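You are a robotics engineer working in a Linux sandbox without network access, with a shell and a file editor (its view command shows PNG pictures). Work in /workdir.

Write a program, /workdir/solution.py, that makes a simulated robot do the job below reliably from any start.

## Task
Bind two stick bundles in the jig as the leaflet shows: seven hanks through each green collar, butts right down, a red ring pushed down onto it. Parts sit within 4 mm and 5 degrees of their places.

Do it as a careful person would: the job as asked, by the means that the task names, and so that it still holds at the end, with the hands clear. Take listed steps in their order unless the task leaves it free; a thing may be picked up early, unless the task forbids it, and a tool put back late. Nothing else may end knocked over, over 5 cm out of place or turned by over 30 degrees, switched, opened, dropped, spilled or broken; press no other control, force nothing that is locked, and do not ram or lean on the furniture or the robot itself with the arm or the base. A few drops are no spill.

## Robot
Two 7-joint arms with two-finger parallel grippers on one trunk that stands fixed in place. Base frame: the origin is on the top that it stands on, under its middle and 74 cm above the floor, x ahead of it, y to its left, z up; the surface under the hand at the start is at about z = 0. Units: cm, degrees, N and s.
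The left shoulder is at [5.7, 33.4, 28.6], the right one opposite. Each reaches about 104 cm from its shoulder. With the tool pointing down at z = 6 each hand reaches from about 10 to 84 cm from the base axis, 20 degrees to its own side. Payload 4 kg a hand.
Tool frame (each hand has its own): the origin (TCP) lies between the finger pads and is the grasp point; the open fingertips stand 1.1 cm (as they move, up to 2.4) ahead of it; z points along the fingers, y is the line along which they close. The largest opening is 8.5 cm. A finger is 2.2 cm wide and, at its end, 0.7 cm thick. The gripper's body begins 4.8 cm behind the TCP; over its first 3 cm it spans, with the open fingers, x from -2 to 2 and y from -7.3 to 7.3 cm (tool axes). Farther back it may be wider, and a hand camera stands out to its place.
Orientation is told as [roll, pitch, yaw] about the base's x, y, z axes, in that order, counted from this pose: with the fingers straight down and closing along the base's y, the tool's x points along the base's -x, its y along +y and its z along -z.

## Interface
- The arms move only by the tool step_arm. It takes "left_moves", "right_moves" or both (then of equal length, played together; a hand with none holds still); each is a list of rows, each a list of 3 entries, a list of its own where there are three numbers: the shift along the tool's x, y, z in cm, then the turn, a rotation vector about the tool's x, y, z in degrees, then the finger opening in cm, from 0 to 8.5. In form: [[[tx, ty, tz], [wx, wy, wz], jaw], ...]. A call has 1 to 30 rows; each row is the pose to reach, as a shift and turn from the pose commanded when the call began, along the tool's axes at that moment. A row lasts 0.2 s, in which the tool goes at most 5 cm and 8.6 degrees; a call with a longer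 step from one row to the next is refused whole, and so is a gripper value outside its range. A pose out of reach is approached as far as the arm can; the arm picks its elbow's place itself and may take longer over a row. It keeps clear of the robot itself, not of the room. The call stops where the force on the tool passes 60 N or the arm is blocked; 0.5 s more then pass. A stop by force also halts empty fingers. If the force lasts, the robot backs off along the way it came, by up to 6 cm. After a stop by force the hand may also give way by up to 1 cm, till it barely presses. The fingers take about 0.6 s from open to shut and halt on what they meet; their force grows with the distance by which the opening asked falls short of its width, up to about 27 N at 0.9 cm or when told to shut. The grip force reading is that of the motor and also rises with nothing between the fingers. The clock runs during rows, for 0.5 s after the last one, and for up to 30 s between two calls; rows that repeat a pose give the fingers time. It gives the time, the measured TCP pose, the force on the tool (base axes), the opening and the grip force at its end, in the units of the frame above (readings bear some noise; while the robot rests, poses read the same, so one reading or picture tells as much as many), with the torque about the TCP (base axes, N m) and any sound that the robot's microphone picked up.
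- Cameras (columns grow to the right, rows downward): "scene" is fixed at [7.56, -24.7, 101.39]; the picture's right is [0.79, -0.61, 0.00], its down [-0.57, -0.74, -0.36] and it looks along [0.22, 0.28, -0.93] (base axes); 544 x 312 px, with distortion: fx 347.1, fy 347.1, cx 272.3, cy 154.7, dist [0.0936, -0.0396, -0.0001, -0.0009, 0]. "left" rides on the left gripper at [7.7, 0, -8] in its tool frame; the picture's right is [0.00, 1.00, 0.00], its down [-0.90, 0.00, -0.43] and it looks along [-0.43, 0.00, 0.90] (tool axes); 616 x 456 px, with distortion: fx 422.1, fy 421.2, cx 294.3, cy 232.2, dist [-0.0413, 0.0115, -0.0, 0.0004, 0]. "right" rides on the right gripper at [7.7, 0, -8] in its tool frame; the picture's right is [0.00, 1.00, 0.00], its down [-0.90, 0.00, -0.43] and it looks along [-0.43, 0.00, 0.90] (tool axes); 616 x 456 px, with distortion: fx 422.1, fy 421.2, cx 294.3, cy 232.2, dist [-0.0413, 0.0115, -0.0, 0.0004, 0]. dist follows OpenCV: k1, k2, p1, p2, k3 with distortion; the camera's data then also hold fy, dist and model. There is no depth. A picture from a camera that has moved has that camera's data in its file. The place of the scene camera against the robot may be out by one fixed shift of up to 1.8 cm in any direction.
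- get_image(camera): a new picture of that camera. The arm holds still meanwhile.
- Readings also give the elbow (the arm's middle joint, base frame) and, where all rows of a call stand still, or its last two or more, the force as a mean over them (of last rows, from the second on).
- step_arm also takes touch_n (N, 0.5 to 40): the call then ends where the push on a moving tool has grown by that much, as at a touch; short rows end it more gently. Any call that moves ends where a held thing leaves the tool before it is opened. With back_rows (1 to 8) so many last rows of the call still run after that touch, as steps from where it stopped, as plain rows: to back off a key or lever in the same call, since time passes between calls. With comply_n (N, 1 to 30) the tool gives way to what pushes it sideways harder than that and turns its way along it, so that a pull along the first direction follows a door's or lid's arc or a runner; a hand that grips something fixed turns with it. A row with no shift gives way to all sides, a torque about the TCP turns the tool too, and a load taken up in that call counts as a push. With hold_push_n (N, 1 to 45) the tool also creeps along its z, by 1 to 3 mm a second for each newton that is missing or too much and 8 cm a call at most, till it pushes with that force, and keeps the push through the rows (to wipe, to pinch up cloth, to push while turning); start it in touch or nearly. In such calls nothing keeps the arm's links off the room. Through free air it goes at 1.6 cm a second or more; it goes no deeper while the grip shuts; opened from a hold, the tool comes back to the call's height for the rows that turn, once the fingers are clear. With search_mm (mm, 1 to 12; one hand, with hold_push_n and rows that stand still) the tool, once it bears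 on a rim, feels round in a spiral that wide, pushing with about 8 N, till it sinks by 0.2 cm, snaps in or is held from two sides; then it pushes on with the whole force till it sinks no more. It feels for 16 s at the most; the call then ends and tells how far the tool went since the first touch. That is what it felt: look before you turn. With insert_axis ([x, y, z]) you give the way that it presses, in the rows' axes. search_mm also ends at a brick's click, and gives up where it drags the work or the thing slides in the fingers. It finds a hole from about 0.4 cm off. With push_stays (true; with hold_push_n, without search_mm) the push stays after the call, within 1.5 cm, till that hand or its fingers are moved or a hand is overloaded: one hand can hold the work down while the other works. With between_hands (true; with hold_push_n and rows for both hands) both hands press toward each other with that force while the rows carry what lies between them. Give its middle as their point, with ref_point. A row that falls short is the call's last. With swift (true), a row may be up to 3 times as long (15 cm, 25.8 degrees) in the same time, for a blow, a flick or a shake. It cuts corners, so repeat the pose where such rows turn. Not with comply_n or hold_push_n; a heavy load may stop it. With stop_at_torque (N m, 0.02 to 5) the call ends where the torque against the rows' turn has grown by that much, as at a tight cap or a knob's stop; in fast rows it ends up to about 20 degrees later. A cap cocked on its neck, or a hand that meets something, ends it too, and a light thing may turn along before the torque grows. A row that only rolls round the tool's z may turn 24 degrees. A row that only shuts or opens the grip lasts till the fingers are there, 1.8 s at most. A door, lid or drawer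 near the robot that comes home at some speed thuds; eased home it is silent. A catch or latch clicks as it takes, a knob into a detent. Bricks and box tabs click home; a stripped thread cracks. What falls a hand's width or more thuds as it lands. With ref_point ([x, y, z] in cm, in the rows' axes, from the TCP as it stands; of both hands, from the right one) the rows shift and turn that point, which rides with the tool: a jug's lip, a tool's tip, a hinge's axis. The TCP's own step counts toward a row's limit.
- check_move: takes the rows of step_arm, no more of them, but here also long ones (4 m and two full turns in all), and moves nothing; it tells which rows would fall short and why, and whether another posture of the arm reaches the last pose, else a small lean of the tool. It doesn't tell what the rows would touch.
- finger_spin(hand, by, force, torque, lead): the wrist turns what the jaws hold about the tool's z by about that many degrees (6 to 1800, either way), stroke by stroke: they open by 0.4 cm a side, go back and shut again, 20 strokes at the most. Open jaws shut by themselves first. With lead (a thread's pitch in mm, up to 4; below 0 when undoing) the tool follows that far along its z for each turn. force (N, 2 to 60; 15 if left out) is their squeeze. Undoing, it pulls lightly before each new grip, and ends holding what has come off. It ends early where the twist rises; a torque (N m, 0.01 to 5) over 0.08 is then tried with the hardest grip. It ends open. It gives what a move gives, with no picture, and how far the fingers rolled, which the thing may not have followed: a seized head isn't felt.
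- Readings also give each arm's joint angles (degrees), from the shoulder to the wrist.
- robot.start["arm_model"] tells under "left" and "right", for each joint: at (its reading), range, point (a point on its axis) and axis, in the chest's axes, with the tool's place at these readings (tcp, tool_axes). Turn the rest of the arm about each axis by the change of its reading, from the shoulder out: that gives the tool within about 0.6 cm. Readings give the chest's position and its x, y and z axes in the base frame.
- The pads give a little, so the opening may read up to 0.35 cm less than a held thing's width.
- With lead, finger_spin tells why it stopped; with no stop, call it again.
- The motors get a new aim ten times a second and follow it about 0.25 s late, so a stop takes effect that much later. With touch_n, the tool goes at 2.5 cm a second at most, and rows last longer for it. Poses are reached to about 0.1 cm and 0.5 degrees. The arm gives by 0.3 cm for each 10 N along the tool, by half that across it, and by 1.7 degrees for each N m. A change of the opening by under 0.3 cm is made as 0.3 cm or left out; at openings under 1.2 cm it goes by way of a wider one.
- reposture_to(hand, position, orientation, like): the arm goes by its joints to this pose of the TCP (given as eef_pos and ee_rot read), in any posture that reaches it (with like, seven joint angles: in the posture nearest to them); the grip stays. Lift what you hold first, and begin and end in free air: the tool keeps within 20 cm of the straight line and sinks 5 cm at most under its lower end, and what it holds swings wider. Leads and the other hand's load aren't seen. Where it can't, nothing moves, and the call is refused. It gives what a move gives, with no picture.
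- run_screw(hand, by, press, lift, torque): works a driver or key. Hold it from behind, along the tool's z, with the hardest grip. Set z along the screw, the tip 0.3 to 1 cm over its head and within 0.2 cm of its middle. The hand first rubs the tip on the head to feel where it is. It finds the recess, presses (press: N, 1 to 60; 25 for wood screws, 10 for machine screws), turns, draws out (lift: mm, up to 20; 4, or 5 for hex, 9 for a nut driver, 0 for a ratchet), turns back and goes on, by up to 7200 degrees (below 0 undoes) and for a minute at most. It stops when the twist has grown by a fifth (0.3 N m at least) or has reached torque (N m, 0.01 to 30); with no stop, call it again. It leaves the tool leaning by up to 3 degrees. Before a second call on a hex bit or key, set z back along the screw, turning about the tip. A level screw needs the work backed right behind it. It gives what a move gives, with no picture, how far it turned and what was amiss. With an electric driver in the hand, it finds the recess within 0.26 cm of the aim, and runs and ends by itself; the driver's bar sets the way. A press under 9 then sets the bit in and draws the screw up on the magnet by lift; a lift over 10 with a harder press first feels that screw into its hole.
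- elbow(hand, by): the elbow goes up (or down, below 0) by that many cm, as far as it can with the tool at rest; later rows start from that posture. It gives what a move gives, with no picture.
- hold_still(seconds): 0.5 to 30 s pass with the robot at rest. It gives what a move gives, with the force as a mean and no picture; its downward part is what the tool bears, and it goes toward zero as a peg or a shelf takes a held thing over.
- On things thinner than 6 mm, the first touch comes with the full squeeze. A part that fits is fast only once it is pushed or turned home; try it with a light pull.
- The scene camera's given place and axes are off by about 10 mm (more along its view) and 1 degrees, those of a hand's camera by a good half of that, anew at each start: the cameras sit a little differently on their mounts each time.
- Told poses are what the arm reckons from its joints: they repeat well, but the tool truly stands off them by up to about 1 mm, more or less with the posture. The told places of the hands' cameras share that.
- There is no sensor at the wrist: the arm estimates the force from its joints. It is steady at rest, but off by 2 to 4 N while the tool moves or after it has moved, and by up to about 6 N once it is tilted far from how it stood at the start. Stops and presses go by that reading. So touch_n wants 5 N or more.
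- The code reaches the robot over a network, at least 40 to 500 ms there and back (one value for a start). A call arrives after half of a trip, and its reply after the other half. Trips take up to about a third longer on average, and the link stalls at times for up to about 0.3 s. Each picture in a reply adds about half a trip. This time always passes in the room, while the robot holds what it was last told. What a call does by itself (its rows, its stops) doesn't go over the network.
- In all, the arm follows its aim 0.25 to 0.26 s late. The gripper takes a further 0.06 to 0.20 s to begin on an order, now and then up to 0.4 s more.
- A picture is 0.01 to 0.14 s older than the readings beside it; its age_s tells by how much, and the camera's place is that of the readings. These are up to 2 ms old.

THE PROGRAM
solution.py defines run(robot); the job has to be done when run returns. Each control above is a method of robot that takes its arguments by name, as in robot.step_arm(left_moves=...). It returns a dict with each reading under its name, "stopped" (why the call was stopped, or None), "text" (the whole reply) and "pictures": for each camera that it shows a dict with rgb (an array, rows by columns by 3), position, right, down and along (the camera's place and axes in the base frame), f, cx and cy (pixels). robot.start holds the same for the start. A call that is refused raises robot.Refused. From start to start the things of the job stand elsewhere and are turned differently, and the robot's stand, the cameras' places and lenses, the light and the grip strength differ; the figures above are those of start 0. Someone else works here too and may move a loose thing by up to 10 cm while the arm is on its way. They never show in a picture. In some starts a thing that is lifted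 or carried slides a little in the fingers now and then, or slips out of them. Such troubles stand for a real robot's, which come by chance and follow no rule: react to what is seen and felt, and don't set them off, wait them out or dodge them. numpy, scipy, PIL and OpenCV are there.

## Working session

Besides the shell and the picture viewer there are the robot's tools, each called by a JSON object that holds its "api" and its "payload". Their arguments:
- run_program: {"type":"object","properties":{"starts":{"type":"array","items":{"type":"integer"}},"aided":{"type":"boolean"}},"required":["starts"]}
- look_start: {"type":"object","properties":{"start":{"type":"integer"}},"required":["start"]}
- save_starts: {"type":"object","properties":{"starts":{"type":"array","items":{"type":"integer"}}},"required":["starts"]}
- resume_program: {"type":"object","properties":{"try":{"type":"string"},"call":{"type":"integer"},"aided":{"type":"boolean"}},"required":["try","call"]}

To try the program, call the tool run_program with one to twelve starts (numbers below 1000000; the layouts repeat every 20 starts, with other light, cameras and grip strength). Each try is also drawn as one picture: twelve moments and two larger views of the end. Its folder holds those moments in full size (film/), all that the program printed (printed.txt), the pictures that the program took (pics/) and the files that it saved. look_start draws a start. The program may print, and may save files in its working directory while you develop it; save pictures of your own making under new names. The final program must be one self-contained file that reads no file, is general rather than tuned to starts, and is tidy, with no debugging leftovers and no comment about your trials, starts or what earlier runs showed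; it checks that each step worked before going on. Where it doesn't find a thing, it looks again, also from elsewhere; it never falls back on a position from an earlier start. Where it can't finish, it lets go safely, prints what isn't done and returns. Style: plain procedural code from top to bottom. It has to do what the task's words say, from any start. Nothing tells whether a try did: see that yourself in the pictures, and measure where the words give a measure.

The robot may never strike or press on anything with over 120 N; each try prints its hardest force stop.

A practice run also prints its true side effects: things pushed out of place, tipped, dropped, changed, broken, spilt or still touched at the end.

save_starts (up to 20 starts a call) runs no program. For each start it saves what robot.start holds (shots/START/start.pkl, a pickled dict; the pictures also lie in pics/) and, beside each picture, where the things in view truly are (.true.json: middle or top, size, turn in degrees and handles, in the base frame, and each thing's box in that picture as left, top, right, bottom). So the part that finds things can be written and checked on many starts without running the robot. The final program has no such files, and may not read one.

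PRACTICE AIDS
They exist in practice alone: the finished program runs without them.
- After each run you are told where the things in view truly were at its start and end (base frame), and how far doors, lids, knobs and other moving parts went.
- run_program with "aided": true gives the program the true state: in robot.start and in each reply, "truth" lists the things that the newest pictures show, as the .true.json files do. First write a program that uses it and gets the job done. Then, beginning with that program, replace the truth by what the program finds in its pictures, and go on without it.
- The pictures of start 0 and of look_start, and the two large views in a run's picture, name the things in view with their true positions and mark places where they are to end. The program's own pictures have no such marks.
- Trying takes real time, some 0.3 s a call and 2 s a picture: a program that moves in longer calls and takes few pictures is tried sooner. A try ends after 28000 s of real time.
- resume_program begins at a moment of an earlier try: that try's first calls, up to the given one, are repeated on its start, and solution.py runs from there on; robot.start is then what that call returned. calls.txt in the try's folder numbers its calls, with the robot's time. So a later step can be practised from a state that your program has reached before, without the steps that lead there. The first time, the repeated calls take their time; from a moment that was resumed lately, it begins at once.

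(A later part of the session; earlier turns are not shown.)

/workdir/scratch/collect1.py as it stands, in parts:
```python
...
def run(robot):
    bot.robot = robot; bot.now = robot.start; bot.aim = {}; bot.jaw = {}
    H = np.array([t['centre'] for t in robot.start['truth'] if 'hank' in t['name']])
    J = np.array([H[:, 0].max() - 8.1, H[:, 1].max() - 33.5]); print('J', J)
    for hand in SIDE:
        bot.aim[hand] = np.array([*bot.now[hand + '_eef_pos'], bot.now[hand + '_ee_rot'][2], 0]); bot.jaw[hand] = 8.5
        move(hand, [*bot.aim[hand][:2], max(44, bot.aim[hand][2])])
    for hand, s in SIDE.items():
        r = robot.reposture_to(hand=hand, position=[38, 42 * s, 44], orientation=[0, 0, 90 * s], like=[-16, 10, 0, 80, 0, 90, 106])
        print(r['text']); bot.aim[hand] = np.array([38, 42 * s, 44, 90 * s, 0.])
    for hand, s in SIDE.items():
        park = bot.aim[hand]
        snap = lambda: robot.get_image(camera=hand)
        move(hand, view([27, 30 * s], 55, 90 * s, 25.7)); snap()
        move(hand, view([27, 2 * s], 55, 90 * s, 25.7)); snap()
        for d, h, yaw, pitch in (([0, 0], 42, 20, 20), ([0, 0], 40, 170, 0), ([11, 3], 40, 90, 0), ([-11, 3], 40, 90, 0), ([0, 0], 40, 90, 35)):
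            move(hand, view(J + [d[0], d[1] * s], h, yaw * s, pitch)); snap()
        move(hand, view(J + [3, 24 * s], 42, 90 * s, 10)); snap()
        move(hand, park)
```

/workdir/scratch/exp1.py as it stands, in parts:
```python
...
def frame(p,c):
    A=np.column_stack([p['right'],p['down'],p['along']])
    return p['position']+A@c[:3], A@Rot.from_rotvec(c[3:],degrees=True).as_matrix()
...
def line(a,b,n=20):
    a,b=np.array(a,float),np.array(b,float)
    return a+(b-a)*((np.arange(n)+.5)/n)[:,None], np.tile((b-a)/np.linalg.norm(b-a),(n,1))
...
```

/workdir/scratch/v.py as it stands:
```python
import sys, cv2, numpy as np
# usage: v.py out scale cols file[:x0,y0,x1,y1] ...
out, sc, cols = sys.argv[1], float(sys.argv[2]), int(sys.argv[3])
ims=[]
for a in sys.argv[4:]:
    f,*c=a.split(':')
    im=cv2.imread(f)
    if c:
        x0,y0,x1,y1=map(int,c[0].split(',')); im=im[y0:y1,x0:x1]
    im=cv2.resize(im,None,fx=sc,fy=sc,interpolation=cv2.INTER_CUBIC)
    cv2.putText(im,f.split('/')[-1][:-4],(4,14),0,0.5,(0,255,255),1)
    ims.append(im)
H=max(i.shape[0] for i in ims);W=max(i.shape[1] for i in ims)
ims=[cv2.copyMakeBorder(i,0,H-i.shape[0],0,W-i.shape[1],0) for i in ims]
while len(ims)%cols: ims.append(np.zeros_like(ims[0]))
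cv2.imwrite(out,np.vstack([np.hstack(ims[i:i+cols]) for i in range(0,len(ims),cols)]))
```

{"api": "run_program", "payload": {"starts": [3,4,5,11,12,13,17,18], "aided": true}}

```text
start 3: the program ran to its end; ended at 58 s after 38 calls; force stops 0; side effects: none; picture: runs/009_start3/film.png
truly, at the start (base frame, cm): palm stick hank middle [42.6, 34.5, 13.3], turned -90.0 degrees; palm stick hank middle [42.6, 29.5, 13.3], turned -90.0 degrees; palm stick hank middle [42.6, 24.5, 13.3], turned -90.0 degrees; palm stick hank middle [42.6, 19.5, 13.3], turned -90.0 degrees; palm stick hank middle [37.6, 32.0, 13.3], turned -90.0 degrees; palm stick hank middle [37.6, 27.0, 13.3], turned -90.0 degrees; palm stick hank middle [37.6, 22.0, 13.3], turned -90.0 degrees; green raffia collar middle [21.2, -0.3, 1.4], turned -89.0 degrees; red raffia ring middle [12.2, 15.9, 0.8], turned 55.0 degrees; palm stick hank middle [42.6, -17.5, 13.3], turned -90.0 degrees; palm stick hank middle [42.6, -22.5, 13.3], turned -90.0 degrees; palm stick hank middle [42.6, -27.5, 13.3], turned -90.0 degrees; palm stick hank middle [42.6, -32.5, 13.3], turned -90.0 degrees; palm stick hank middle [37.6, -20.0, 13.3], turned -90.0 degrees; palm stick hank middle [37.6, -25.0, 13.3], turned -90.0 degrees; palm stick hank middle [37.6, -30.0, 13.3], turned -90.0 degrees
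truly, at the end (base frame, cm): palm stick hank middle [42.6, 34.5, 13.3], turned -90.0 degrees; palm stick hank middle [42.6, 29.5, 13.3], turned -90.0 degrees; palm stick hank middle [42.6, 24.5, 13.3], turned -90.0 degrees; palm stick hank middle [42.6, 19.5, 13.3], turned -90.0 degrees; palm stick hank middle [37.6, 32.0, 13.3], turned -90.0 degrees; palm stick hank middle [37.6, 27.0, 13.3], turned -90.0 degrees; palm stick hank middle [37.6, 22.0, 13.3], turned -90.0 degrees; green raffia collar middle [21.2, -0.3, 1.4], turned -89.0 degrees; red raffia ring middle [12.2, 15.9, 0.8], turned 55.0 degrees; palm stick hank middle [42.6, -17.5, 13.3], turned -90.0 degrees; palm stick hank middle [42.6, -22.5, 13.3], turned -90.0 degrees; palm stick hank middle [42.6, -27.5, 13.3], turned -90.0 degrees; palm stick hank middle [42.6, -32.5, 13.3], turned -90.0 degrees; palm stick hank middle [37.6, -20.0, 13.3], turned -90.0 degrees; palm stick hank middle [37.6, -25.0, 13.3], turned -90.0 degrees; palm stick hank middle [37.6, -30.0, 13.3], turned -90.0 degrees

start 4: the program ran to its end; ended at 68 s after 38 calls; force stops 0; side effects: none; picture: runs/009_start4/film.png
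truly, at the start (base frame, cm): palm stick hank middle [42.6, 29.5, 13.3], turned -90.0 degrees; palm stick hank middle [42.6, 24.5, 13.3], turned -90.0 degrees; palm stick hank middle [42.6, 19.5, 13.3], turned -90.0 degrees; palm stick hank middle [42.6, 14.5, 13.3], turned -90.0 degrees; palm stick hank middle [37.6, 27.0, 13.3], turned -90.0 degrees; palm stick hank middle [37.6, 22.0, 13.3], turned -90.0 degrees; palm stick hank middle [37.6, 17.0, 13.3], turned -90.0 degrees; red raffia ring middle [29.2, 21.1, 0.8], turned -65.0 degrees; palm stick hank middle [42.6, -22.5, 13.3], turned -90.0 degrees; palm stick hank middle [42.6, -27.5, 13.3], turned -90.0 degrees; palm stick hank middle [42.6, -32.5, 13.3], turned -90.0 degrees; palm stick hank middle [42.6, -37.5, 13.3], turned -90.0 degrees; palm stick hank middle [37.6, -25.0, 13.3], turned -90.0 degrees; palm stick hank middle [37.6, -30.0, 13.3], turned -90.0 degrees; palm stick hank middle [37.6, -35.0, 13.3], turned -90.0 degrees; green raffia collar middle [19.9, -18.2, 1.4], turned -95.0 degrees
truly, at the end (base frame, cm): palm stick hank middle [42.6, 29.5, 13.3], turned -90.0 degrees; palm stick hank middle [42.6, 24.5, 13.3], turned -90.0 degrees; palm stick hank middle [42.6, 19.5, 13.3], turned -90.0 degrees; palm stick hank middle [42.6, 14.5, 13.3], turned -90.0 degrees; palm stick hank middle [37.6, 27.0, 13.3], turned -90.0 degrees; palm stick hank middle [37.6, 22.0, 13.3], turned -90.0 degrees; palm stick hank middle [37.6, 17.0, 13.3], turned -90.0 degrees; green raffia collar middle [11.6, 4.2, 1.4], turned 63.0 degrees; red raffia ring middle [29.2, 21.1, 0.8], turned -65.0 degrees; palm stick hank middle [42.6, -22.5, 13.3], turned -90.0 degrees; palm stick hank middle [42.6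, -27.5, 13.3], turned -90.0 degrees; palm stick hank middle [42.6, -32.5, 13.3], turned -90.0 degrees; palm stick hank middle [42.6, -37.5, 13.3], turned -90.0 degrees; palm stick hank middle [37.6, -25.0, 13.3], turned -90.0 degrees; palm stick hank middle [37.6, -30.0, 13.3], turned -90.0 degrees; palm stick hank middle [37.6, -35.0, 13.3], turned -90.0 degrees

start 5: the program ran to its end; ended at 73 s after 38 calls; force stops 0; side effects: none; picture: runs/009_start5/film.png
truly, at the start (base frame, cm): palm stick hank middle [37.6, 34.5, 13.3], turned -90.0 degrees; palm stick hank middle [37.6, 29.5, 13.3], turned -90.0 degrees; palm stick hank middle [37.6, 24.5, 13.3], turned -90.0 degrees; palm stick hank middle [37.6, 19.5, 13.3], turned -90.0 degrees; palm stick hank middle [32.6, 32.0, 13.3], turned -90.0 degrees; palm stick hank middle [32.6, 27.0, 13.3], turned -90.0 degrees; palm stick hank middle [32.6, 22.0, 13.3], turned -90.0 degrees; green raffia collar middle [17.8, 16.8, 1.4], turned -32.0 degrees; red raffia ring middle [18.1, 27.1, 0.8], turned -165.0 degrees; palm stick hank middle [37.6, -17.5, 13.3], turned -90.0 degrees; palm stick hank middle [37.6, -22.5, 13.3], turned -90.0 degrees; palm stick hank middle [37.6, -27.5, 13.3], turned -90.0 degrees; palm stick hank middle [37.6, -32.5, 13.3], turned -90.0 degrees; palm stick hank middle [32.6, -20.0, 13.3], turned -90.0 degrees; palm stick hank middle [32.6, -25.0, 13.3], turned -90.0 degrees; palm stick hank middle [32.6, -30.0, 13.3], turned -90.0 degrees
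truly, at the end (base frame, cm): palm stick hank middle [37.6, 34.5, 13.3], turned -90.0 degrees; palm stick hank middle [37.6, 29.5, 13.3], turned -90.0 degrees; palm stick hank middle [37.6, 24.5, 13.3], turned -90.0 degrees; palm stick hank middle [37.6, 19.5, 13.3], turned -90.0 degrees; palm stick hank middle [32.6, 32.0, 13.3], turned -90.0 degrees; palm stick hank middle [32.6, 27.0, 13.3], turned -90.0 degrees; palm stick hank middle [32.6, 22.0, 13.3], turned -90.0 degrees; green raffia collar middle [17.8, 16.8, 1.4], turned -32.0 degrees; red raffia ring middle [18.1, 27.1, 0.8], turned -165.0 degrees; palm stick hank middle [37.6, -17.5, 13.3], turned -90.0 degrees; palm stick hank middle [37.6, -22.5, 13.3], turned -90.0 degrees; palm stick hank middle [37.6, -27.5, 13.3], turned -90.0 degrees; palm stick hank middle [37.6, -32.5, 13.3], turned -90.0 degrees; palm stick hank middle [32.6, -20.0, 13.3], turned -90.0 degrees; palm stick hank middle [32.6, -25.0, 13.3], turned -90.0 degrees; palm stick hank middle [32.6, -30.0, 13.3], turned -90.0 degrees

start 11: the program ran to its end; ended at 76 s after 38 calls; force stops 0; side effects: none; picture: runs/009_start11/film.png
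truly, at the start (base frame, cm): palm stick hank middle [42.6, 34.5, 13.3], turned -90.0 degrees; palm stick hank middle [42.6, 29.5, 13.3], turned -90.0 degrees; palm stick hank middle [42.6, 24.5, 13.3], turned -90.0 degrees; palm stick hank middle [42.6, 19.5, 13.3], turned -90.0 degrees; palm stick hank middle [37.6, 32.0, 13.3], turned -90.0 degrees; palm stick hank middle [37.6, 27.0, 13.3], turned -90.0 degrees; palm stick hank middle [37.6, 22.0, 13.3], turned -90.0 degrees; green raffia collar middle [25.9, 19.6, 1.4], turned 148.0 degrees; palm stick hank middle [42.6, -17.5, 13.3], turned -90.0 degrees; palm stick hank middle [42.6, -22.5, 13.3], turned -90.0 degrees; palm stick hank middle [42.6, -27.5, 13.3], turned -90.0 degrees; palm stick hank middle [42.6, -32.5, 13.3], turned -90.0 degrees; palm stick hank middle [37.6, -20.0, 13.3], turned -90.0 degrees; palm stick hank middle [37.6, -25.0, 13.3], turned -90.0 degrees; palm stick hank middle [37.6, -30.0, 13.3], turned -90.0 degrees; green raffia collar middle [24.1, -19.8, 1.4], turned -145.0 degrees
truly, at the end (base frame, cm): palm stick hank middle [42.6, 34.5, 13.3], turned -90.0 degrees; palm stick hank middle [42.6, 29.5, 13.3], turned -90.0 degrees; palm stick hank middle [42.6, 24.5, 13.3], turned -90.0 degrees; palm stick hank middle [42.6, 19.5, 13.3], turned -90.0 degrees; palm stick hank middle [37.6, 32.0, 13.3], turned -90.0 degrees; palm stick hank middle [37.6, 27.0, 13.3], turned -90.0 degrees; palm stick hank middle [37.6, 22.0, 13.3], turned -90.0 degrees; green raffia collar middle [25.9, 19.6, 1.4], turned 148.0 degrees; red raffia ring middle [17.6, 23.3, 0.8], turned 8.0 degrees; palm stick hank middle [42.6, -17.5, 13.3], turned -90.0 degrees; palm stick hank middle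 [42.6, -22.5, 13.3], turned -90.0 degrees; palm stick hank middle [42.6, -27.5, 13.3], turned -90.0 degrees; palm stick hank middle [42.6, -32.5, 13.3], turned -90.0 degrees; palm stick hank middle [37.6, -20.0, 13.3], turned -90.0 degrees; palm stick hank middle [37.6, -25.0, 13.3], turned -90.0 degrees; palm stick hank middle [37.6, -30.0, 13.3], turned -90.0 degrees

start 12: the program ran to its end; ended at 57 s after 38 calls; force stops 0; side effects: none; picture: runs/009_start12/film.png
truly, at the start (base frame, cm): palm stick hank middle [37.6, 29.5, 13.3], turned -90.0 degrees; palm stick hank middle [37.6, 24.5, 13.3], turned -90.0 degrees; palm stick hank middle [37.6, 19.5, 13.3], turned -90.0 degrees; palm stick hank middle [37.6, 14.5, 13.3], turned -90.0 degrees; palm stick hank middle [32.6, 27.0, 13.3], turned -90.0 degrees; palm stick hank middle [32.6, 22.0, 13.3], turned -90.0 degrees; palm stick hank middle [32.6, 17.0, 13.3], turned -90.0 degrees; green raffia collar middle [18.8, 5.8, 1.4], turned -14.0 degrees; red raffia ring middle [23.2, 16.0, 0.8], turned 104.0 degrees; palm stick hank middle [37.6, -22.5, 13.3], turned -90.0 degrees; palm stick hank middle [37.6, -27.5, 13.3], turned -90.0 degrees; palm stick hank middle [37.6, -32.5, 13.3], turned -90.0 degrees; palm stick hank middle [37.6, -37.5, 13.3], turned -90.0 degrees; palm stick hank middle [32.6, -25.0, 13.3], turned -90.0 degrees; palm stick hank middle [32.6, -30.0, 13.3], turned -90.0 degrees; palm stick hank middle [32.6, -35.0, 13.3], turned -90.0 degrees
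truly, at the end (base frame, cm): palm stick hank middle [37.6, 29.5, 13.3], turned -90.0 degrees; palm stick hank middle [37.6, 24.5, 13.3], turned -90.0 degrees; palm stick hank middle [37.6, 19.5, 13.3], turned -90.0 degrees; palm stick hank middle [37.6, 14.5, 13.3], turned -90.0 degrees; palm stick hank middle [32.6, 27.0, 13.3], turned -90.0 degrees; palm stick hank middle [32.6, 22.0, 13.3], turned -90.0 degrees; palm stick hank middle [32.6, 17.0, 13.3], turned -90.0 degrees; green raffia collar middle [18.8, 5.8, 1.4], turned -14.0 degrees; red raffia ring middle [23.2, 16.0, 0.8], turned 104.0 degrees; palm stick hank middle [37.6, -22.5, 13.3], turned -90.0 degrees; palm stick hank middle [37.6, -27.5, 13.3], turned -90.0 degrees; palm stick hank middle [37.6, -32.5, 13.3], turned -90.0 degrees; palm stick hank middle [37.6, -37.5, 13.3], turned -90.0 degrees; palm stick hank middle [32.6, -25.0, 13.3], turned -90.0 degrees; palm stick hank middle [32.6, -30.0, 13.3], turned -90.0 degrees; palm stick hank middle [32.6, -35.0, 13.3], turned -90.0 degrees

start 13: the program ran to its end; ended at 56 s after 38 calls; force stops 0; side effects: none; picture: runs/009_start13/film.png
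truly, at the start (base frame, cm): palm stick hank middle [42.6, 24.5, 13.3], turned -90.0 degrees; palm stick hank middle [42.6, 19.5, 13.3], turned -90.0 degrees; palm stick hank middle [42.6, 14.5, 13.3], turned -90.0 degrees; palm stick hank middle [42.6, 9.5, 13.3], turned -90.0 degrees; palm stick hank middle [37.6, 22.0, 13.3], turned -90.0 degrees; palm stick hank middle [37.6, 17.0, 13.3], turned -90.0 degrees; palm stick hank middle [37.6, 12.0, 13.3], turned -90.0 degrees; green raffia collar middle [14.8, -3.5, 1.4], turned -100.0 degrees; red raffia ring middle [13.7, 17.3, 0.8], turned 157.0 degrees; palm stick hank middle [42.6, -27.5, 13.3], turned -90.0 degrees; palm stick hank middle [42.6, -32.5, 13.3], turned -90.0 degrees; palm stick hank middle [42.6, -37.5, 13.3], turned -90.0 degrees; palm stick hank middle [42.6, -42.5, 13.3], turned -90.0 degrees; palm stick hank middle [37.6, -30.0, 13.3], turned -90.0 degrees; palm stick hank middle [37.6, -35.0, 13.3], turned -90.0 degrees; palm stick hank middle [37.6, -40.0, 13.3], turned -90.0 degrees
truly, at the end (base frame, cm): palm stick hank middle [42.6, 24.5, 13.3], turned -90.0 degrees; palm stick hank middle [42.6, 19.5, 13.3], turned -90.0 degrees; palm stick hank middle [42.6, 14.5, 13.3], turned -90.0 degrees; palm stick hank middle [42.6, 9.5, 13.3], turned -90.0 degrees; palm stick hank middle [37.6, 22.0, 13.3], turned -90.0 degrees; palm stick hank middle [37.6, 17.0, 13.3], turned -90.0 degrees; palm stick hank middle [37.6, 12.0, 13.3], turned -90.0 degrees; green raffia collar middle [14.8, -3.5, 1.4], turned -100.0 degrees; red raffia ring middle [13.7, 17.3, 0.8], turned 157.0 degrees; palm stick hank middle [42.6, -27.5, 13.3], turned -90.0 degrees; palm stick hank middle [42.6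, -32.5, 13.3], turned -90.0 degrees; palm stick hank middle [42.6, -37.5, 13.3], turned -90.0 degrees; palm stick hank middle [42.6, -42.5, 13.3], turned -90.0 degrees; palm stick hank middle [37.6, -30.0, 13.3], turned -90.0 degrees; palm stick hank middle [37.6, -35.0, 13.3], turned -90.0 degrees; palm stick hank middle [37.6, -40.0, 13.3], turned -90.0 degrees

start 17: the program ran to its end; ended at 66 s after 38 calls; force stops 0; side effects: none; picture: runs/009_start17/film.png
truly, at the start (base frame, cm): palm stick hank middle [42.6, 44.5, 13.3], turned -90.0 degrees; palm stick hank middle [42.6, 39.5, 13.3], turned -90.0 degrees; palm stick hank middle [42.6, 34.5, 13.3], turned -90.0 degrees; palm stick hank middle [42.6, 29.5, 13.3], turned -90.0 degrees; palm stick hank middle [37.6, 42.0, 13.3], turned -90.0 degrees; palm stick hank middle [37.6, 37.0, 13.3], turned -90.0 degrees; palm stick hank middle [37.6, 32.0, 13.3], turned -90.0 degrees; green raffia collar middle [23.4, 9.0, 1.4], turned -109.0 degrees; red raffia ring middle [25.4, 28.6, 0.8], turned -130.0 degrees; palm stick hank middle [42.6, -7.5, 13.3], turned -90.0 degrees; palm stick hank middle [42.6, -12.5, 13.3], turned -90.0 degrees; palm stick hank middle [42.6, -17.5, 13.3], turned -90.0 degrees; palm stick hank middle [42.6, -22.5, 13.3], turned -90.0 degrees; palm stick hank middle [37.6, -10.0, 13.3], turned -90.0 degrees; palm stick hank middle [37.6, -15.0, 13.3], turned -90.0 degrees; palm stick hank middle [37.6, -20.0, 13.3], turned -90.0 degrees
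truly, at the end (base frame, cm): palm stick hank middle [42.6, 44.5, 13.3], turned -90.0 degrees; palm stick hank middle [42.6, 39.5, 13.3], turned -90.0 degrees; palm stick hank middle [42.6, 34.5, 13.3], turned -90.0 degrees; palm stick hank middle [42.6, 29.5, 13.3], turned -90.0 degrees; palm stick hank middle [37.6, 42.0, 13.3], turned -90.0 degrees; palm stick hank middle [37.6, 37.0, 13.3], turned -90.0 degrees; palm stick hank middle [37.6, 32.0, 13.3], turned -90.0 degrees; green raffia collar middle [23.4, 9.0, 1.4], turned -109.0 degrees; red raffia ring middle [25.4, 28.6, 0.8], turned -130.0 degrees; palm stick hank middle [42.6, -7.5, 13.3], turned -90.0 degrees; palm stick hank middle [42.6, -12.5, 13.3], turned -90.0 degrees; palm stick hank middle [42.6, -17.5, 13.3], turned -90.0 degrees; palm stick hank middle [42.6, -22.5, 13.3], turned -90.0 degrees; palm stick hank middle [37.6, -10.0, 13.3], turned -90.0 degrees; palm stick hank middle [37.6, -15.0, 13.3], turned -90.0 degrees; palm stick hank middle [37.6, -20.0, 13.3], turned -90.0 degrees

start 18: the program ran to its end; ended at 70 s after 38 calls; force stops 0; side effects: none; picture: runs/009_start18/film.png
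truly, at the start (base frame, cm): palm stick hank middle [42.6, 44.5, 13.3], turned -90.0 degrees; palm stick hank middle [42.6, 39.5, 13.3], turned -90.0 degrees; palm stick hank middle [42.6, 34.5, 13.3], turned -90.0 degrees; palm stick hank middle [42.6, 29.5, 13.3], turned -90.0 degrees; palm stick hank middle [37.6, 42.0, 13.3], turned -90.0 degrees; palm stick hank middle [37.6, 37.0, 13.3], turned -90.0 degrees; palm stick hank middle [37.6, 32.0, 13.3], turned -90.0 degrees; green raffia collar middle [23.3, 23.9, 1.4], turned 73.0 degrees; red raffia ring middle [27.1, 32.1, 0.8], turned 15.0 degrees; palm stick hank middle [42.6, -7.5, 13.3], turned -90.0 degrees; palm stick hank middle [42.6, -12.5, 13.3], turned -90.0 degrees; palm stick hank middle [42.6, -17.5, 13.3], turned -90.0 degrees; palm stick hank middle [42.6, -22.5, 13.3], turned -90.0 degrees; palm stick hank middle [37.6, -10.0, 13.3], turned -90.0 degrees; palm stick hank middle [37.6, -15.0, 13.3], turned -90.0 degrees; palm stick hank middle [37.6, -20.0, 13.3], turned -90.0 degrees
truly, at the end (base frame, cm): palm stick hank middle [42.6, 44.5, 13.3], turned -90.0 degrees; palm stick hank middle [42.6, 39.5, 13.3], turned -90.0 degrees; palm stick hank middle [42.6, 34.5, 13.3], turned -90.0 degrees; palm stick hank middle [42.6, 29.5, 13.3], turned -90.0 degrees; palm stick hank middle [37.6, 42.0, 13.3], turned -90.0 degrees; palm stick hank middle [37.6, 37.0, 13.3], turned -90.0 degrees; palm stick hank middle [37.6, 32.0, 13.3], turned -90.0 degrees; green raffia collar middle [23.3, 23.9, 1.4], turned 73.0 degrees; red raffia ring middle [27.1, 32.1, 0.8], turned 15.0 degrees; palm stick hank middle [42.6, -7.5, 13.3], turned -90.0 degrees; palm stick hank middle [42.6, -12.5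, 13.3], turned -90.0 degrees; palm stick hank middle [42.6, -17.5, 13.3], turned -90.0 degrees; palm stick hank middle [42.6, -22.5, 13.3], turned -90.0 degrees; palm stick hank middle [37.6, -10.0, 13.3], turned -90.0 degrees; palm stick hank middle [37.6, -15.0, 13.3], turned -90.0 degrees; palm stick hank middle [37.6, -20.0, 13.3], turned -90.0 degrees
```

```bash
cd /workdir; cat > src/a_head.py <<'E'
"""Bind two stick bundles in the jig: collars, centre hanks, outer hanks, rings.

Lengths are in cm and angles in degrees. A hand's pose is (x, y, z, yaw, pitch): its fingers
always close along a level line. A place on the table is (x, y, yaw).
"""
from itertools import combinations, product
from types import SimpleNamespace

import cv2
import numpy as np
from scipy.ndimage import gaussian_filter1d, map_coordinates, maximum_filter
from scipy.optimize import least_squares
from scipy.spatial.transform import Rotation

# The robot.
SIDE = {'left': 1, 'right': -1}
CAMERA = np.array([7.7, 0, -8])
CAMERA_TILT = 25.7
UP = np.array([0, 0, 1.0])

# The jig, the racks and the parts.
SOCKET_Y, RIM_Z, LEDGE_Z, FLOOR_Z = 7.0, 4.15, 3.4, 1.2
RACK_Z, RACK_FLOOR_Z = 4.0, 0.8
BAND_R, BORE_R = 2.35, 2.07
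HEIGHT = {'collar': 2.8, 'ring': 1.6}

bot = SimpleNamespace()
E
cat > src/b_vision.py <<'E'


# ---------------------------------------------------------------- pictures

def prepare(shot, hand):
    """A picture with its camera and the measures of colour and edges that the finders use."""
    rgb = shot['rgb'].astype(np.float32)
    log = np.log(cv2.GaussianBlur(rgb, (0, 0), 0.7) + 12)
    slope = cv2.Sobel(log, -1, 1, 0, scale=1 / 8) + 1j * cv2.Sobel(log, -1, 0, 1, scale=1 / 8)
    square = (slope ** 2).sum(2)
    red = log @ np.float32([1, -2, 1])
    return SimpleNamespace(
        hand=hand, shot=shot, log=log, red=red - np.median(red), yellow=log @ np.float32([0.5, 0.5, -1]),
        edges=square / (abs(square) + 0.002), origin=np.array(shot['position'], float),
        axes=np.column_stack([shot['right'], shot['down'], shot['along']]))


def camera(pic):
    """The true place and axes of a picture's camera."""
    mount = bot.mount[pic.hand]
    return pic.origin + pic.axes @ mount[:3], pic.axes @ Rotation.from_rotvec(mount[3:], degrees=True).as_matrix()


def project(pic, points):
    """Pixels (column + 1j * row) of points in the base frame."""
    eye, axes = camera(pic)
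    seen, shot = (points - eye) @ axes, pic.shot
    ray = (seen[..., 0] + 1j * seen[..., 1]) / np.maximum(seen[..., 2], 1)
    r2 = np.minimum(abs(ray) ** 2, 1.5)
    k1, k2, p1, p2, _ = shot['dist']
    ray = ray * (1 + k1 * r2 + k2 * r2 ** 2) + 2 * r2 * (p2 + 1j * p1) + ray ** 2 * (p2 - 1j * p1)
    return shot['f'] * ray.real + shot['cx'] + 1j * (shot['fy'] * ray.imag + shot['cy'])


def back_project(pic, pixel, z):
    """The point at height z that a pixel shows."""
    eye, axes = camera(pic)
    shot = pic.shot
    lens = np.array([[shot['f'], 0, shot['cx']], [0, shot['fy'], shot['cy']], [0, 0, 1]])
    ray = axes @ [*cv2.undistortPoints(np.array([[pixel]], float), lens, np.array(shot['dist'], float))[0, 0], 1]
    return eye + ray * (z - eye[2]) / min(ray[2], -0.05)


def sample(image, pixels, order=1):
    return map_coordinates(image, [pixels.imag, pixels.real], order=order, mode='nearest')


def inside(pic, pixels):
    rows, columns = pic.red.shape
    return (abs(pixels.real - columns / 2) < columns / 2 - 4) & (abs(pixels.imag - rows / 2) < rows / 2 - 4)


# ---------------------------------------------------------------- outlines: arrays of (point, tangent)

def circle(x, y, z, radius, count):
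    angle = np.arange(count) * 2 * np.pi / count
    out = np.column_stack([np.cos(angle), np.sin(angle), 0 * angle])
    return np.stack([[x, y, z] + radius * out, np.cross(UP, out)], 1)


def rectangle(half_x, half_y, z):
    return np.array([[[x, y, z], [0, 1, 0]] for x in (-half_x, half_x) for y in np.arange(0.5 - half_y, half_y, 0.5)]
                    + [[[x, y, z], [1, 0, 0]] for y in (-half_y, half_y) for x in np.arange(0.5 - half_x, half_x, 0.25)])


def turned(yaw):
    return Rotation.from_euler('z', yaw, degrees=True).as_matrix()


def at(place, x, y, z):
    """The base frame's point for a point given in the axes of a place."""
    return turned(place[2]) @ [x, y, z] + [*place[:2], 0]


def placed(outline, place):
    return outline @ turned(place[2]).T + [[*place[:2], 0], [0, 0, 0]]


def trace(pic, outline):
    """Pixels of an outline, and its normals there."""
    pixels = project(pic, outline[..., 0, :])
    ahead = project(pic, outline[..., 0, :] + 0.01 * outline[..., 1, :]) - pixels
    return pixels, 1j * ahead / (abs(ahead) + 1e-9)


def match(pic, outline, reach, step):
    """Shifts of an outline on a level grid, and how well each follows the picture's edges (up to 1)."""
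    xs, ys = (np.arange(-r, r + step / 2, step) for r in reach)
    shifts = np.stack(np.meshgrid(xs, ys, 0.0, indexing='ij'), -1)[:, :, 0]
    score = 0
    for (point, _), normal in zip(outline, trace(pic, outline)[1]):
        pixels = project(pic, point + shifts)
        score = score + (sample(pic.edges, pixels, 0) / normal ** 2).real * inside(pic, pixels)
    return shifts, score / len(outline)


def edges_near(pic, outline, reach):
    """The strongest edge across each point of an outline: pixels, normals and whether there is one."""
    pixels, normals = trace(pic, outline)
    steps = np.arange(-reach - 0.5, reach + 0.6, 0.1)
    across = pixels[:, None] + steps * normals[:, None]
    light = np.exp(pic.log)
    slope = np.linalg.norm([gaussian_filter1d(sample(light[..., c], across), 5, order=1, mode='nearest')
                            for c in range(3)], axis=0)
    best = slope.argmax(1)
    found = (abs(steps[best]) < reach - 0.3) & (slope.max(1) > 0.4) & inside(pic, pixels)
    return pixels + steps[best] * normals, normals, found


def misfit(pic, outline, edges):
    pixels, normals, found = edges
    return ((project(pic, outline[:, 0]) - pixels) / normals).real[found]


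# ---------------------------------------------------------------- the jig and the racks

RIM = np.concatenate([circle(0, 0, RIM_Z, radius, 48) for radius in (3.36, 2.65)])
JIG = np.concatenate([placed(RIM, (0, y, 0)) for y in (-SOCKET_Y, SOCKET_Y)]
                     + [circle(x, y, 1.33, 0.35, 10) for x in (-3, 3) for y in (-11.8, 11.8)])
RACK = rectangle(4.5, 9.5, RACK_Z)


def find_jig(pic):
    """The jig's place, from the rims of its two sockets, or None."""
    middle = back_project(pic, (pic.shot['cx'], pic.shot['cy']), 0)
    shifts, score = match(pic, placed(RIM[::2], (*middle[:2], 0)), (30, 30), 0.2)
    peaks = (score == maximum_filter(score, 15)) & (score > 0.3)
    pairs = [(s + t, a, b) for (s, a), (t, b) in combinations(zip(score[peaks], shifts[peaks] + middle), 2)
             if abs(np.linalg.norm(a - b) - 2 * SOCKET_Y) < 0.7]
    if not pairs:
        return None
    _, a, b = max(pairs, key=lambda pair: pair[0])
    along = (a - b) * np.sign(a[1] - b[1])
    return np.array([*(a + b)[:2] / 2, np.degrees(np.arctan2(-along[0], along[1]))])


def calibrate(hand, pics, place):
    """Fits the hand camera's mount and the jig's place to several views. Returns the place, or None."""
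    bot.mount[hand] = np.zeros(6)
    rims = []
    for pic, y in product(pics, (-SOCKET_Y, SOCKET_Y)):
        centre = at(place, 0, y, RIM_Z)
        shifts, score = match(pic, placed(RIM[::2], (*centre[:2], 0)), (3, 3), 0.1)
        if score.max() > 0.3:
            rims.append((pic, y, project(pic, centre + shifts[score == score.max()][0])))
    if len(rims) < 6:
        return None

    def rim_errors(v):
        bot.mount[hand] = v[3:]
        errors = np.array([project(pic, at(v, 0, y, RIM_Z)) - pixel for pic, y, pixel in rims])
        return np.concatenate([errors.real, errors.imag, v[3:]])

    def edge_errors(v, edges):
        bot.mount[hand] = v[3:]
        return np.concatenate([misfit(pic, placed(JIG, v), e) for pic, e in zip(pics, edges)] + [v[3:]])

    fit = least_squares(rim_errors, np.r_[place, np.zeros(6)], loss='soft_l1')
    for reach in (3, 2, 2):
        bot.mount[hand] = fit.x[3:]
        edges = [edges_near(pic, placed(JIG, fit.x), reach) for pic in pics]
        fit = least_squares(edge_errors, fit.x, args=(edges,), loss='soft_l1', f_scale=0.3)
    bot.mount[hand] = fit.x[3:]
    note('calibrate', hand, len(rims), fit.x, len(fit.fun), np.median(abs(fit.fun)))
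    return fit.x[:3] if np.median(abs(fit.fun)) < 0.6 else None
E
cat > scratch/off.py <<'E'
import glob, json, sys, cv2, numpy as np
np.set_printoptions(precision=2, suppress=True, linewidth=200)
def note(*a): print(*[np.round(x,2) if isinstance(x,(float,np.floating)) else x for x in a])
for f in sorted(glob.glob('/workdir/src/[a-y]_*.py')): exec(compile(open(f).read(), f, 'exec'))
bot.mount={'left':np.zeros(6),'right':np.zeros(6)}
def load(f):
    d=json.load(open(f[:-4]+'.json')); d['rgb']=cv2.imread(f)[:,:,::-1].copy()
    p=prepare(d,'left' if 'left' in f.split('/')[-1] else 'right'); p.name=f; return p
def files(run,hand=''): return [f for f in sorted(glob.glob(f'/workdir/runs/{run}/pics/*{hand}.png'),key=lambda f:int(f.split('/')[-1].split('_')[0])) if '/000_' not in f]
def overlay(p,X,sc=2,col=(0,255,0),im=None):
    if im is None: im=cv2.resize(p.shot['rgb'][:,:,::-1],None,fx=sc,fy=sc,interpolation=cv2.INTER_CUBIC)
    U=X if np.iscomplexobj(X) else project(p,np.reshape(X,(-1,3)))
    for u in np.ravel(U):
        if abs(u)<3000: cv2.circle(im,(int(((u.real+.5)*sc-.5)*16),int(((u.imag+.5)*sc-.5)*16)),14,col,-1,cv2.LINE_AA,4)
    return im
def sheet(ims,cols,out='/workdir/scratch/a.png'):
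    H=max(i.shape[0] for i in ims);W=max(i.shape[1] for i in ims)
    ims=[cv2.copyMakeBorder(i,0,H-i.shape[0],0,W-i.shape[1],0) for i in ims]
    while len(ims)%cols: ims.append(np.zeros_like(ims[0]))
    cv2.imwrite(out,np.vstack([np.hstack(ims[i:i+cols]) for i in range(0,len(ims),cols)]))
E
cat > scratch/t3.py <<'E'
exec(open('/workdir/scratch/off.py').read())
import time,pickle
out={}
for run in sorted(glob.glob('runs/00[89]*')):
    run=run[5:]
    for hand in SIDE:
        P=[load(f) for f in files(run,hand)]
        bot.mount[hand]=np.zeros(6)
        t=time.time(); J=find_jig(P[1]); t1=time.time()
        print(run,J,end=' ')
        if J is None: print(); continue
        J=calibrate(hand,P[1:7],J); out[run,hand]=(J,bot.mount[hand].copy())
print(t1-t,time.time()-t1)
pickle.dump(out,open('scratch/cal.pkl','wb'))
E
python3 scratch/t3.py
```

```text
008_start0 [30.32 -9.13  0.  ] calibrate left 12 [29.66 -8.92  0.04  0.43  0.16  1.82  0.4   0.17 -0.35] 1373 0.4
008_start0 [29.7  -8.77  0.82] calibrate right 12 [29.4  -8.87  0.06 -0.29  0.24 -0.1   0.18  0.01  0.2 ] 1377 0.3
008_start2 [34.47  0.29  0.83] calibrate left 12 [34.28  1.15 -0.06  0.58  0.24 -0.57 -0.64 -0.36  0.11] 1366 0.3
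008_start2 [33.75  1.08  0.83] calibrate right 12 [34.38  0.94  0.05  0.02  0.09 -0.97 -0.1   0.5   0.48] 1379 0.2
008_start6 [23.91  0.97  0.83] calibrate left 12 [24.42  1.16 -0.04 -0.51  0.03 -0.57 -0.16 -0.14  0.16] 1367 0.4
008_start6 [24.54  0.41  0.  ] calibrate right 12 [24.43  0.92 -0.12 -0.06 -0.53 -0.87 -0.1  -0.05  0.02] 1371 0.4
008_start9 [33.96 10.81 -0.82] calibrate left 12 [34.58 11.19  0.03 -0.63  0.28 -0.29  0.04  0.   -0.43] 1358 0.4
008_start9 [34.38 11.05  0.  ] calibrate right 12 [34.33 11.07 -0.02  0.36  0.1   0.16  0.11 -0.33 -0.41] 1345 0.3
009_start11 [34.29  1.6   0.  ] calibrate left 12 [34.6   1.11 -0.03  0.1  -0.36  0.15  0.03 -0.54  0.16] 1367 0.2
009_start11 [34.45  2.8  -0.81] calibrate right 12 [34.36  1.24 -0.    0.1  -0.06  0.49 -1.77  0.01 -0.36] 1357 0.4
009_start12 [29.51 -4.83  0.83] calibrate left 12 [29.39 -4.04  0.   -0.19  0.2  -0.45 -0.68  0.34  0.04] 1379 0.3
009_start12 [28.85 -3.15  0.83] calibrate right 12 [29.52 -4.05  0.21  0.53  0.36 -0.66 -0.55  0.2   0.25] 1363 0.3
009_start13 [34.98 -9.63  0.  ] calibrate left 12 [34.33 -8.91  0.1   0.32 -0.23  0.17 -1.02  0.24  0.18] 1378 0.29
009_start13 [34.66 -9.6   0.  ] calibrate right 12 [34.42 -9.06  0.07  0.1  -0.27 -0.78  0.51 -0.36  0.11] 1387 0.2
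009_start17 [34.61 11.59  0.  ] calibrate left 12 [34.45 11.06  0.06  0.16 -0.51  0.42 -0.05 -0.08  0.31] 1359 0.3
009_start17 [33.5 10.2  0. ] calibrate right 12 [34.34 11.08  0.14  0.47  0.17 -1.26  0.74  0.25  0.09] 1338 0.3
009_start18 [34.42 10.6   0.82] calibrate left 12 [34.62 10.95  0.11 -0.24 -0.    0.22 -0.56  0.12  0.66] 1358 0.3
009_start18 [35.01 11.06 -0.83] calibrate right 12 [34.66 11.14  0.03 -0.01  0.12 -0.8   0.08 -0.42 -0.11] 1353 0.3
009_start3 [33.96  0.19  0.  ] calibrate left 12 [34.57  0.91  0.01 -0.58 -0.18 -0.96 -0.96 -0.01  0.16] 1373 0.3
009_start3 [35.14  0.66  0.  ] calibrate right 12 [34.55  1.03  0.02 -0.07  0.3   1.32  0.83 -0.39  0.04] 1383 0.3
009_start4 [34.71 -3.81  1.64] calibrate left 12 [34.54 -4.    0.21 -0.06 -0.4  -0.54 -0.37  0.21  0.9 ] 1358 0.4
009_start4 [35.12 -3.83  0.  ] calibrate right 12 [34.47 -3.82  0.11 -0.04  0.14  1.84  0.09 -0.36 -0.35] 1367 0.29
009_start5 [28.83  2.18  0.  ] calibrate left 12 [29.48  0.9  -0.09 -0.44 -0.26 -1.26  1.1  -0.15 -0.46] 1367 0.3
009_start5 [29.58  0.79  0.  ] calibrate right 12 [29.52  0.87  0.2   0.04 -0.08  0.05  0.09  0.01 -0.32] 1379 0.2
0.35663342475891113 0.2845792770385742
```

```bash
cd /workdir; cat > scratch/t4.py <<'E'
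exec(open('/workdir/scratch/off.py').read())
import pickle
cal=pickle.load(open('scratch/cal.pkl','rb'))
ims=[]
for run,hand in [('008_start0','left'),('009_start4','right'),('009_start11','right'),('008_start6','left')]:
    J,bot.mount[hand]=cal[run,hand]
    P=[load(f) for f in files(run,hand)][1:7]
    print(run,hand,P[0].shot['f'],P[0].shot['dist'])
    for p in P:
        O=placed(JIG,J); e=edges_near(p,O,2.5); r=misfit(p,O,e); n=e[1][e[2]]
        grp=np.r_[[0]*48,[1]*48,[0]*48,[1]*48,[2]*40][e[2]]
        A=np.c_[n.real,n.imag,grp==0,grp==1,grp==2].astype(float)
        s=least_squares(lambda v:A@v-r,np.zeros(5),loss='soft_l1',f_scale=.3)
        print('  ',p.shot['age_s'],s.x,np.median(abs(s.fun)).round(2),len(r))
    for p in P[3:6]:
        u=project(p,at(J,0,7*SIDE[hand],4)); x,y=int(u.real),int(u.imag)
        im=overlay(p,placed(JIG,J)[:,0],4); ims.append(im[max(0,(y-55)*4):(y+55)*4,max(0,(x-55)*4):(x+55)*4])
sheet(ims,4)
E
python3 scratch/t4.py
```

```text
008_start0 left 422.1 [-0.0413, 0.0115, -0.0, 0.0004, 0]
   0.051 [ 0.25 -0.18  0.19  0.15  0.04] 0.23 232
   0.025 [ 0.02  0.05 -0.02  0.38  0.13] 0.25 232
   0.031 [-0.03  0.05 -0.03  0.51  0.07] 0.23 227
   0.033 [-0.52  0.19 -0.15  0.47  0.14] 0.24 220
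   0.034 [-0.15  0.59 -0.31  0.86  0.14] 0.31 223
   0.026 [ 0.44 -0.27  0.18  0.19  0.08] 0.23 232
009_start4 right 422.1 [-0.0413, 0.0115, -0.0, 0.0004, 0]
   0.029 [ 0.04 -0.02 -0.06  0.21  0.18] 0.2 229
   0.043 [ 0.17  0.12 -0.02  0.28  0.18] 0.22 231
   0.043 [ 0.12 -0.09  0.06  0.13  0.05] 0.23 229
   0.033 [-0.08 -0.18  0.    0.14  0.15] 0.22 231
   0.04 [ 0.06 -0.12 -0.18  0.36  0.05] 0.25 232
   0.057 [-0.21  0.29  0.1   0.08  0.04] 0.2 212
009_start11 right 422.1 [-0.0413, 0.0115, -0.0, 0.0004, 0]
   0.026 [-0.11  0.14 -0.11  0.39  0.31] 0.26 229
   0.032 [ 0.17  0.29 -0.1   0.34  0.14] 0.22 228
   0.046 [ 0.24 -0.16 -0.19  0.17  0.08] 0.32 226
   0.052 [-0.17  0.09 -0.17  0.22  0.33] 0.3 230
   0.039 [-0.45 -0.17 -0.08  0.56  0.17] 0.25 232
   0.039 [ 0.35 -0.32  0.17  0.31  0.02] 0.27 210
008_start6 left 422.1 [-0.0413, 0.0115, -0.0, 0.0004, 0]
   0.122 [ 0.19 -0.11  0.03  0.11  0.17] 0.17 230
   0.131 [ 0.41  0.1  -0.02  0.27  0.14] 0.2 229
   0.127 [ 0.02  0.38 -0.07  0.27 -0.02] 0.2 223
   0.122 [-0.55  0.29 -0.02  0.15  0.13] 0.26 224
   0.124 [-0.34  0.27 -0.2   0.78  0.13] 0.27 227
   0.115 [ 0.11 -1.07  0.15  0.17 -0.04] 0.23 232
```

View /workdir/scratch/a.png

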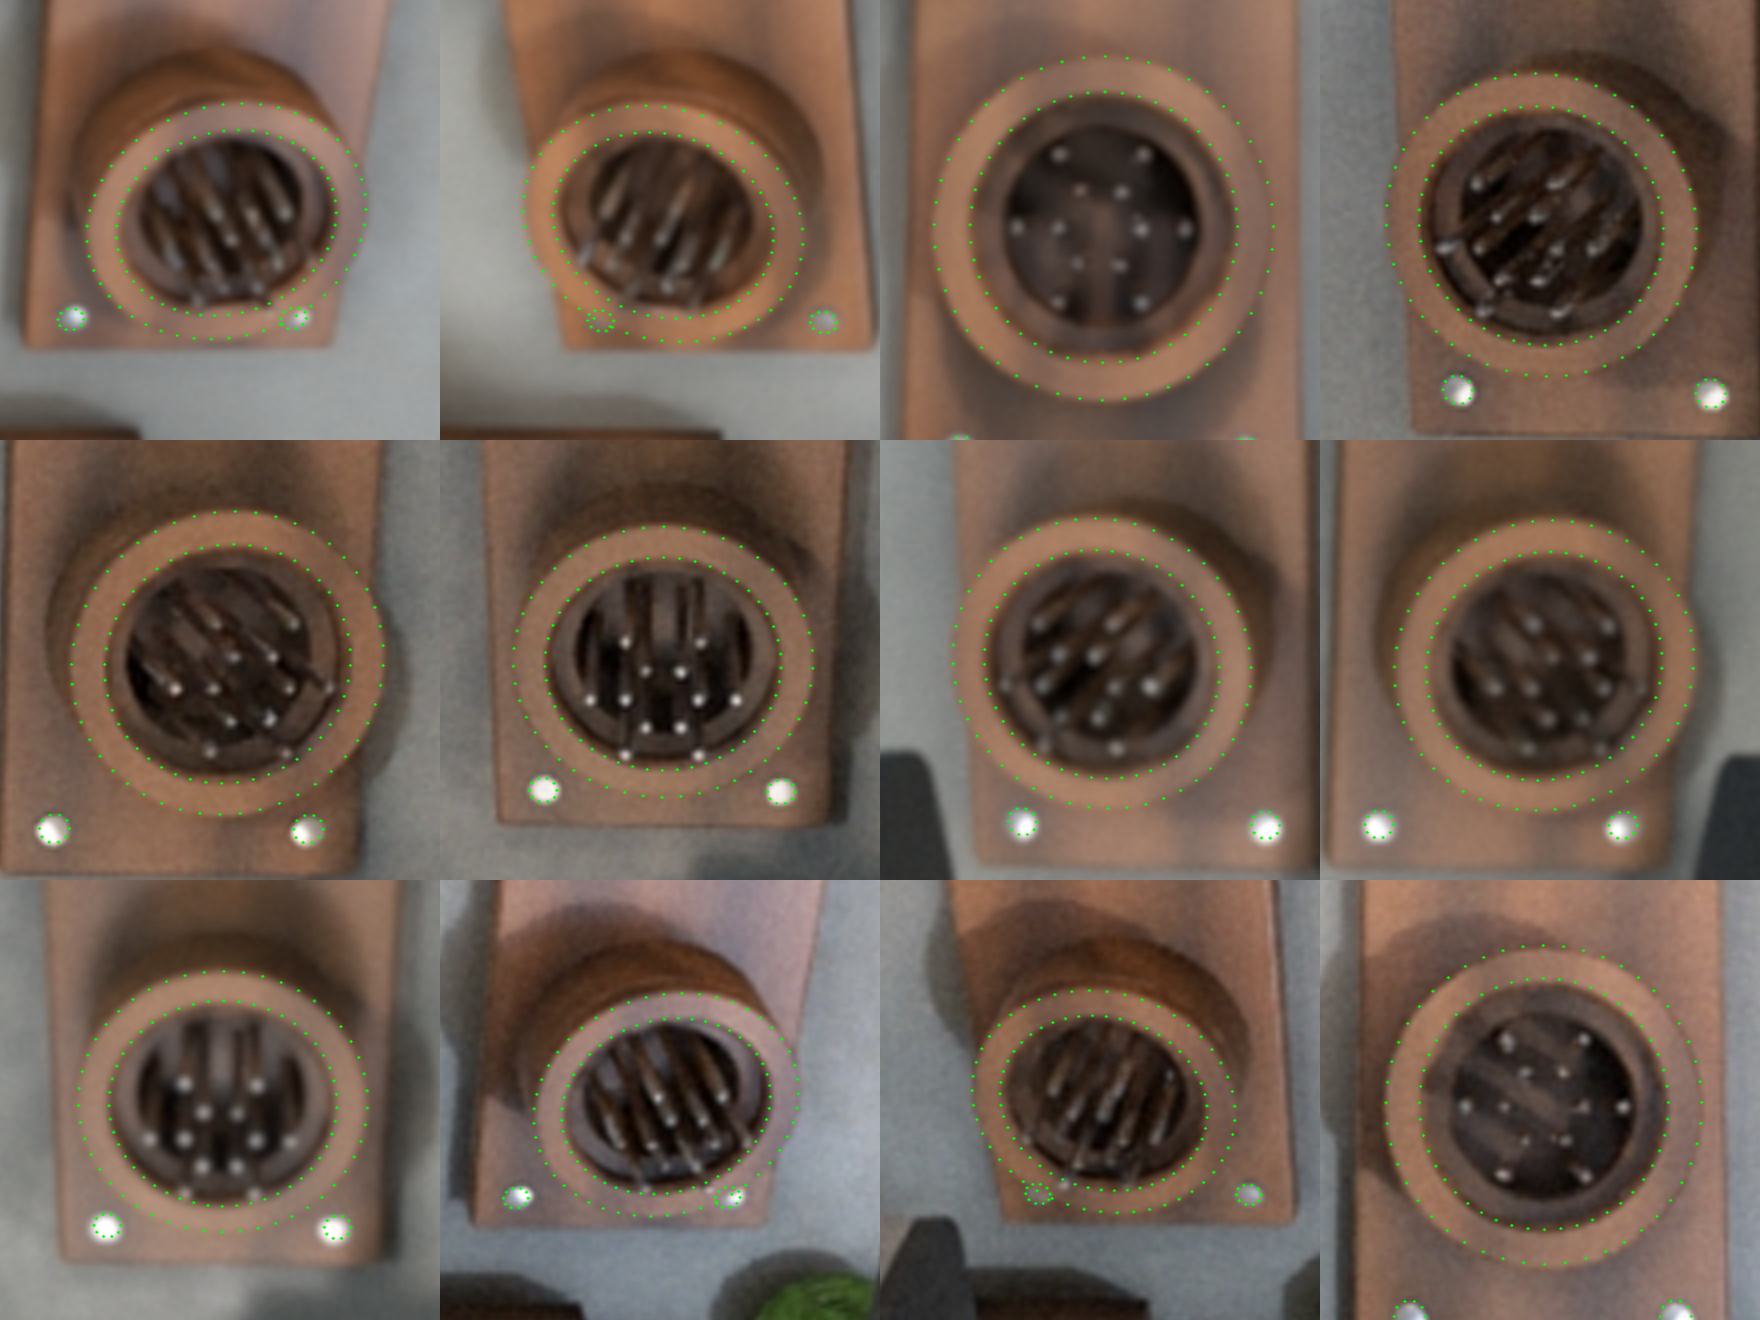

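```bash
cd /workdir; ls runs/006_start1/pics | grep png | tr '\n' ' '; echo; ls runs/004_start1/pics | grep png | tr '\n' ' '; echo; ls runs/007_start1/pics | grep png | tr '\n' ' '; grep -v '^ right t' runs/006_start1/printed.txt | cut -c1-200 | head -30
```

```text
044_right.png 053_right.png 065_right.png 076_right.png 088_right.png 101_right.png 112_right.png 125_right.png 136_right.png 145_right.png 155_right.png 165_right.png 175_right.png 185_right.png 188_right.png 193_right.png 
000_left.png 000_right.png 000_scene.png 005_right.png 007_right.png 012_right.png 016_right.png 018_right.png 021_right.png 026_right.png 029_right.png 031_right.png 034_right.png 039_right.png 041_right.png 044_right.png 046_right.png 052_right.png 059_right.png 065_right.png 072_right.png 078_right.png 085_right.png 091_right.png 097_right.png 103_right.png 109_right.png 115_right.png 121_right.png 
196_right.png 199_right.png 203_right.png 205_right.png 207_right.png 209_right.png 211_right.png 214_right.png 216_right.png 218_right.png 222_right.png TRY None in hand [-0.15  0.06 24.34] [ 1.14  8.22 15.68] before [ 0.04 -0.03  6.42] end [0.05 0.01 4.31] [0.1, 1.0, 0.2] [-0.18, -0.18, -0.01] False
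TRY 90 in hand [-0.13  0.04 24.36] [ 1.1   8.12 15.6 ] before [ 0.   -0.05  6.44] end [ 0.   -0.02  4.32] [0.2, 1.4, 0.9] [-0.19, 0.07, -0.24] False
TRY 30 in hand [-0.11  0.04 24.38] [ 0.84  8.02 15.48] before [0.03 0.03 6.43] end [-0.02  0.03  4.35] [-0.3, 1.3, 0.7] [-0.16, -0.04, -0.13] False
TRY -30 in hand [-0.15  0.06 24.34] [ 1.14  8.24 15.7 ] before [ 0.04 -0.05  6.46] end [ 0.03 -0.02  4.35] [1.0, 1.6, 0.1] [-0.04, 0.11, 0.04] False
TRY 150 in hand [-0.09  0.1  24.36] [ 0.9   7.98 15.54] before [0.01 0.07 6.5 ] end [-0.03  0.06  4.36] [0.3, 2.3, 0.8] [-0.47, -0.01, -0.02] False
TRY 210 in hand [-0.17  0.08 24.37] [ 1.16  8.24 15.62] before [ 0.02 -0.01  6.41] end [ 0.   -0.04  4.3 ] [-0.1, 1.9, -0.2] [-0.1, 0.08, -0.06] False
TRY 270 in hand [-0.15  0.08 24.35] [ 1.12  8.24 15.68] before [-0.01  0.01  6.47] end [ 0.03 -0.    4.35] [0.8, 0.1, 0.0] [-0.09, -0.05, -0.08] False
```

```bash
cd /workdir; python3 scratch/v.py scratch/a.png 1.5 2 runs/006_start1/pics/{053,101}_right.png runs/004_start1/pics/018_right.png runs/007_start1/pics/205_right.png
```

```text
(no output)
```

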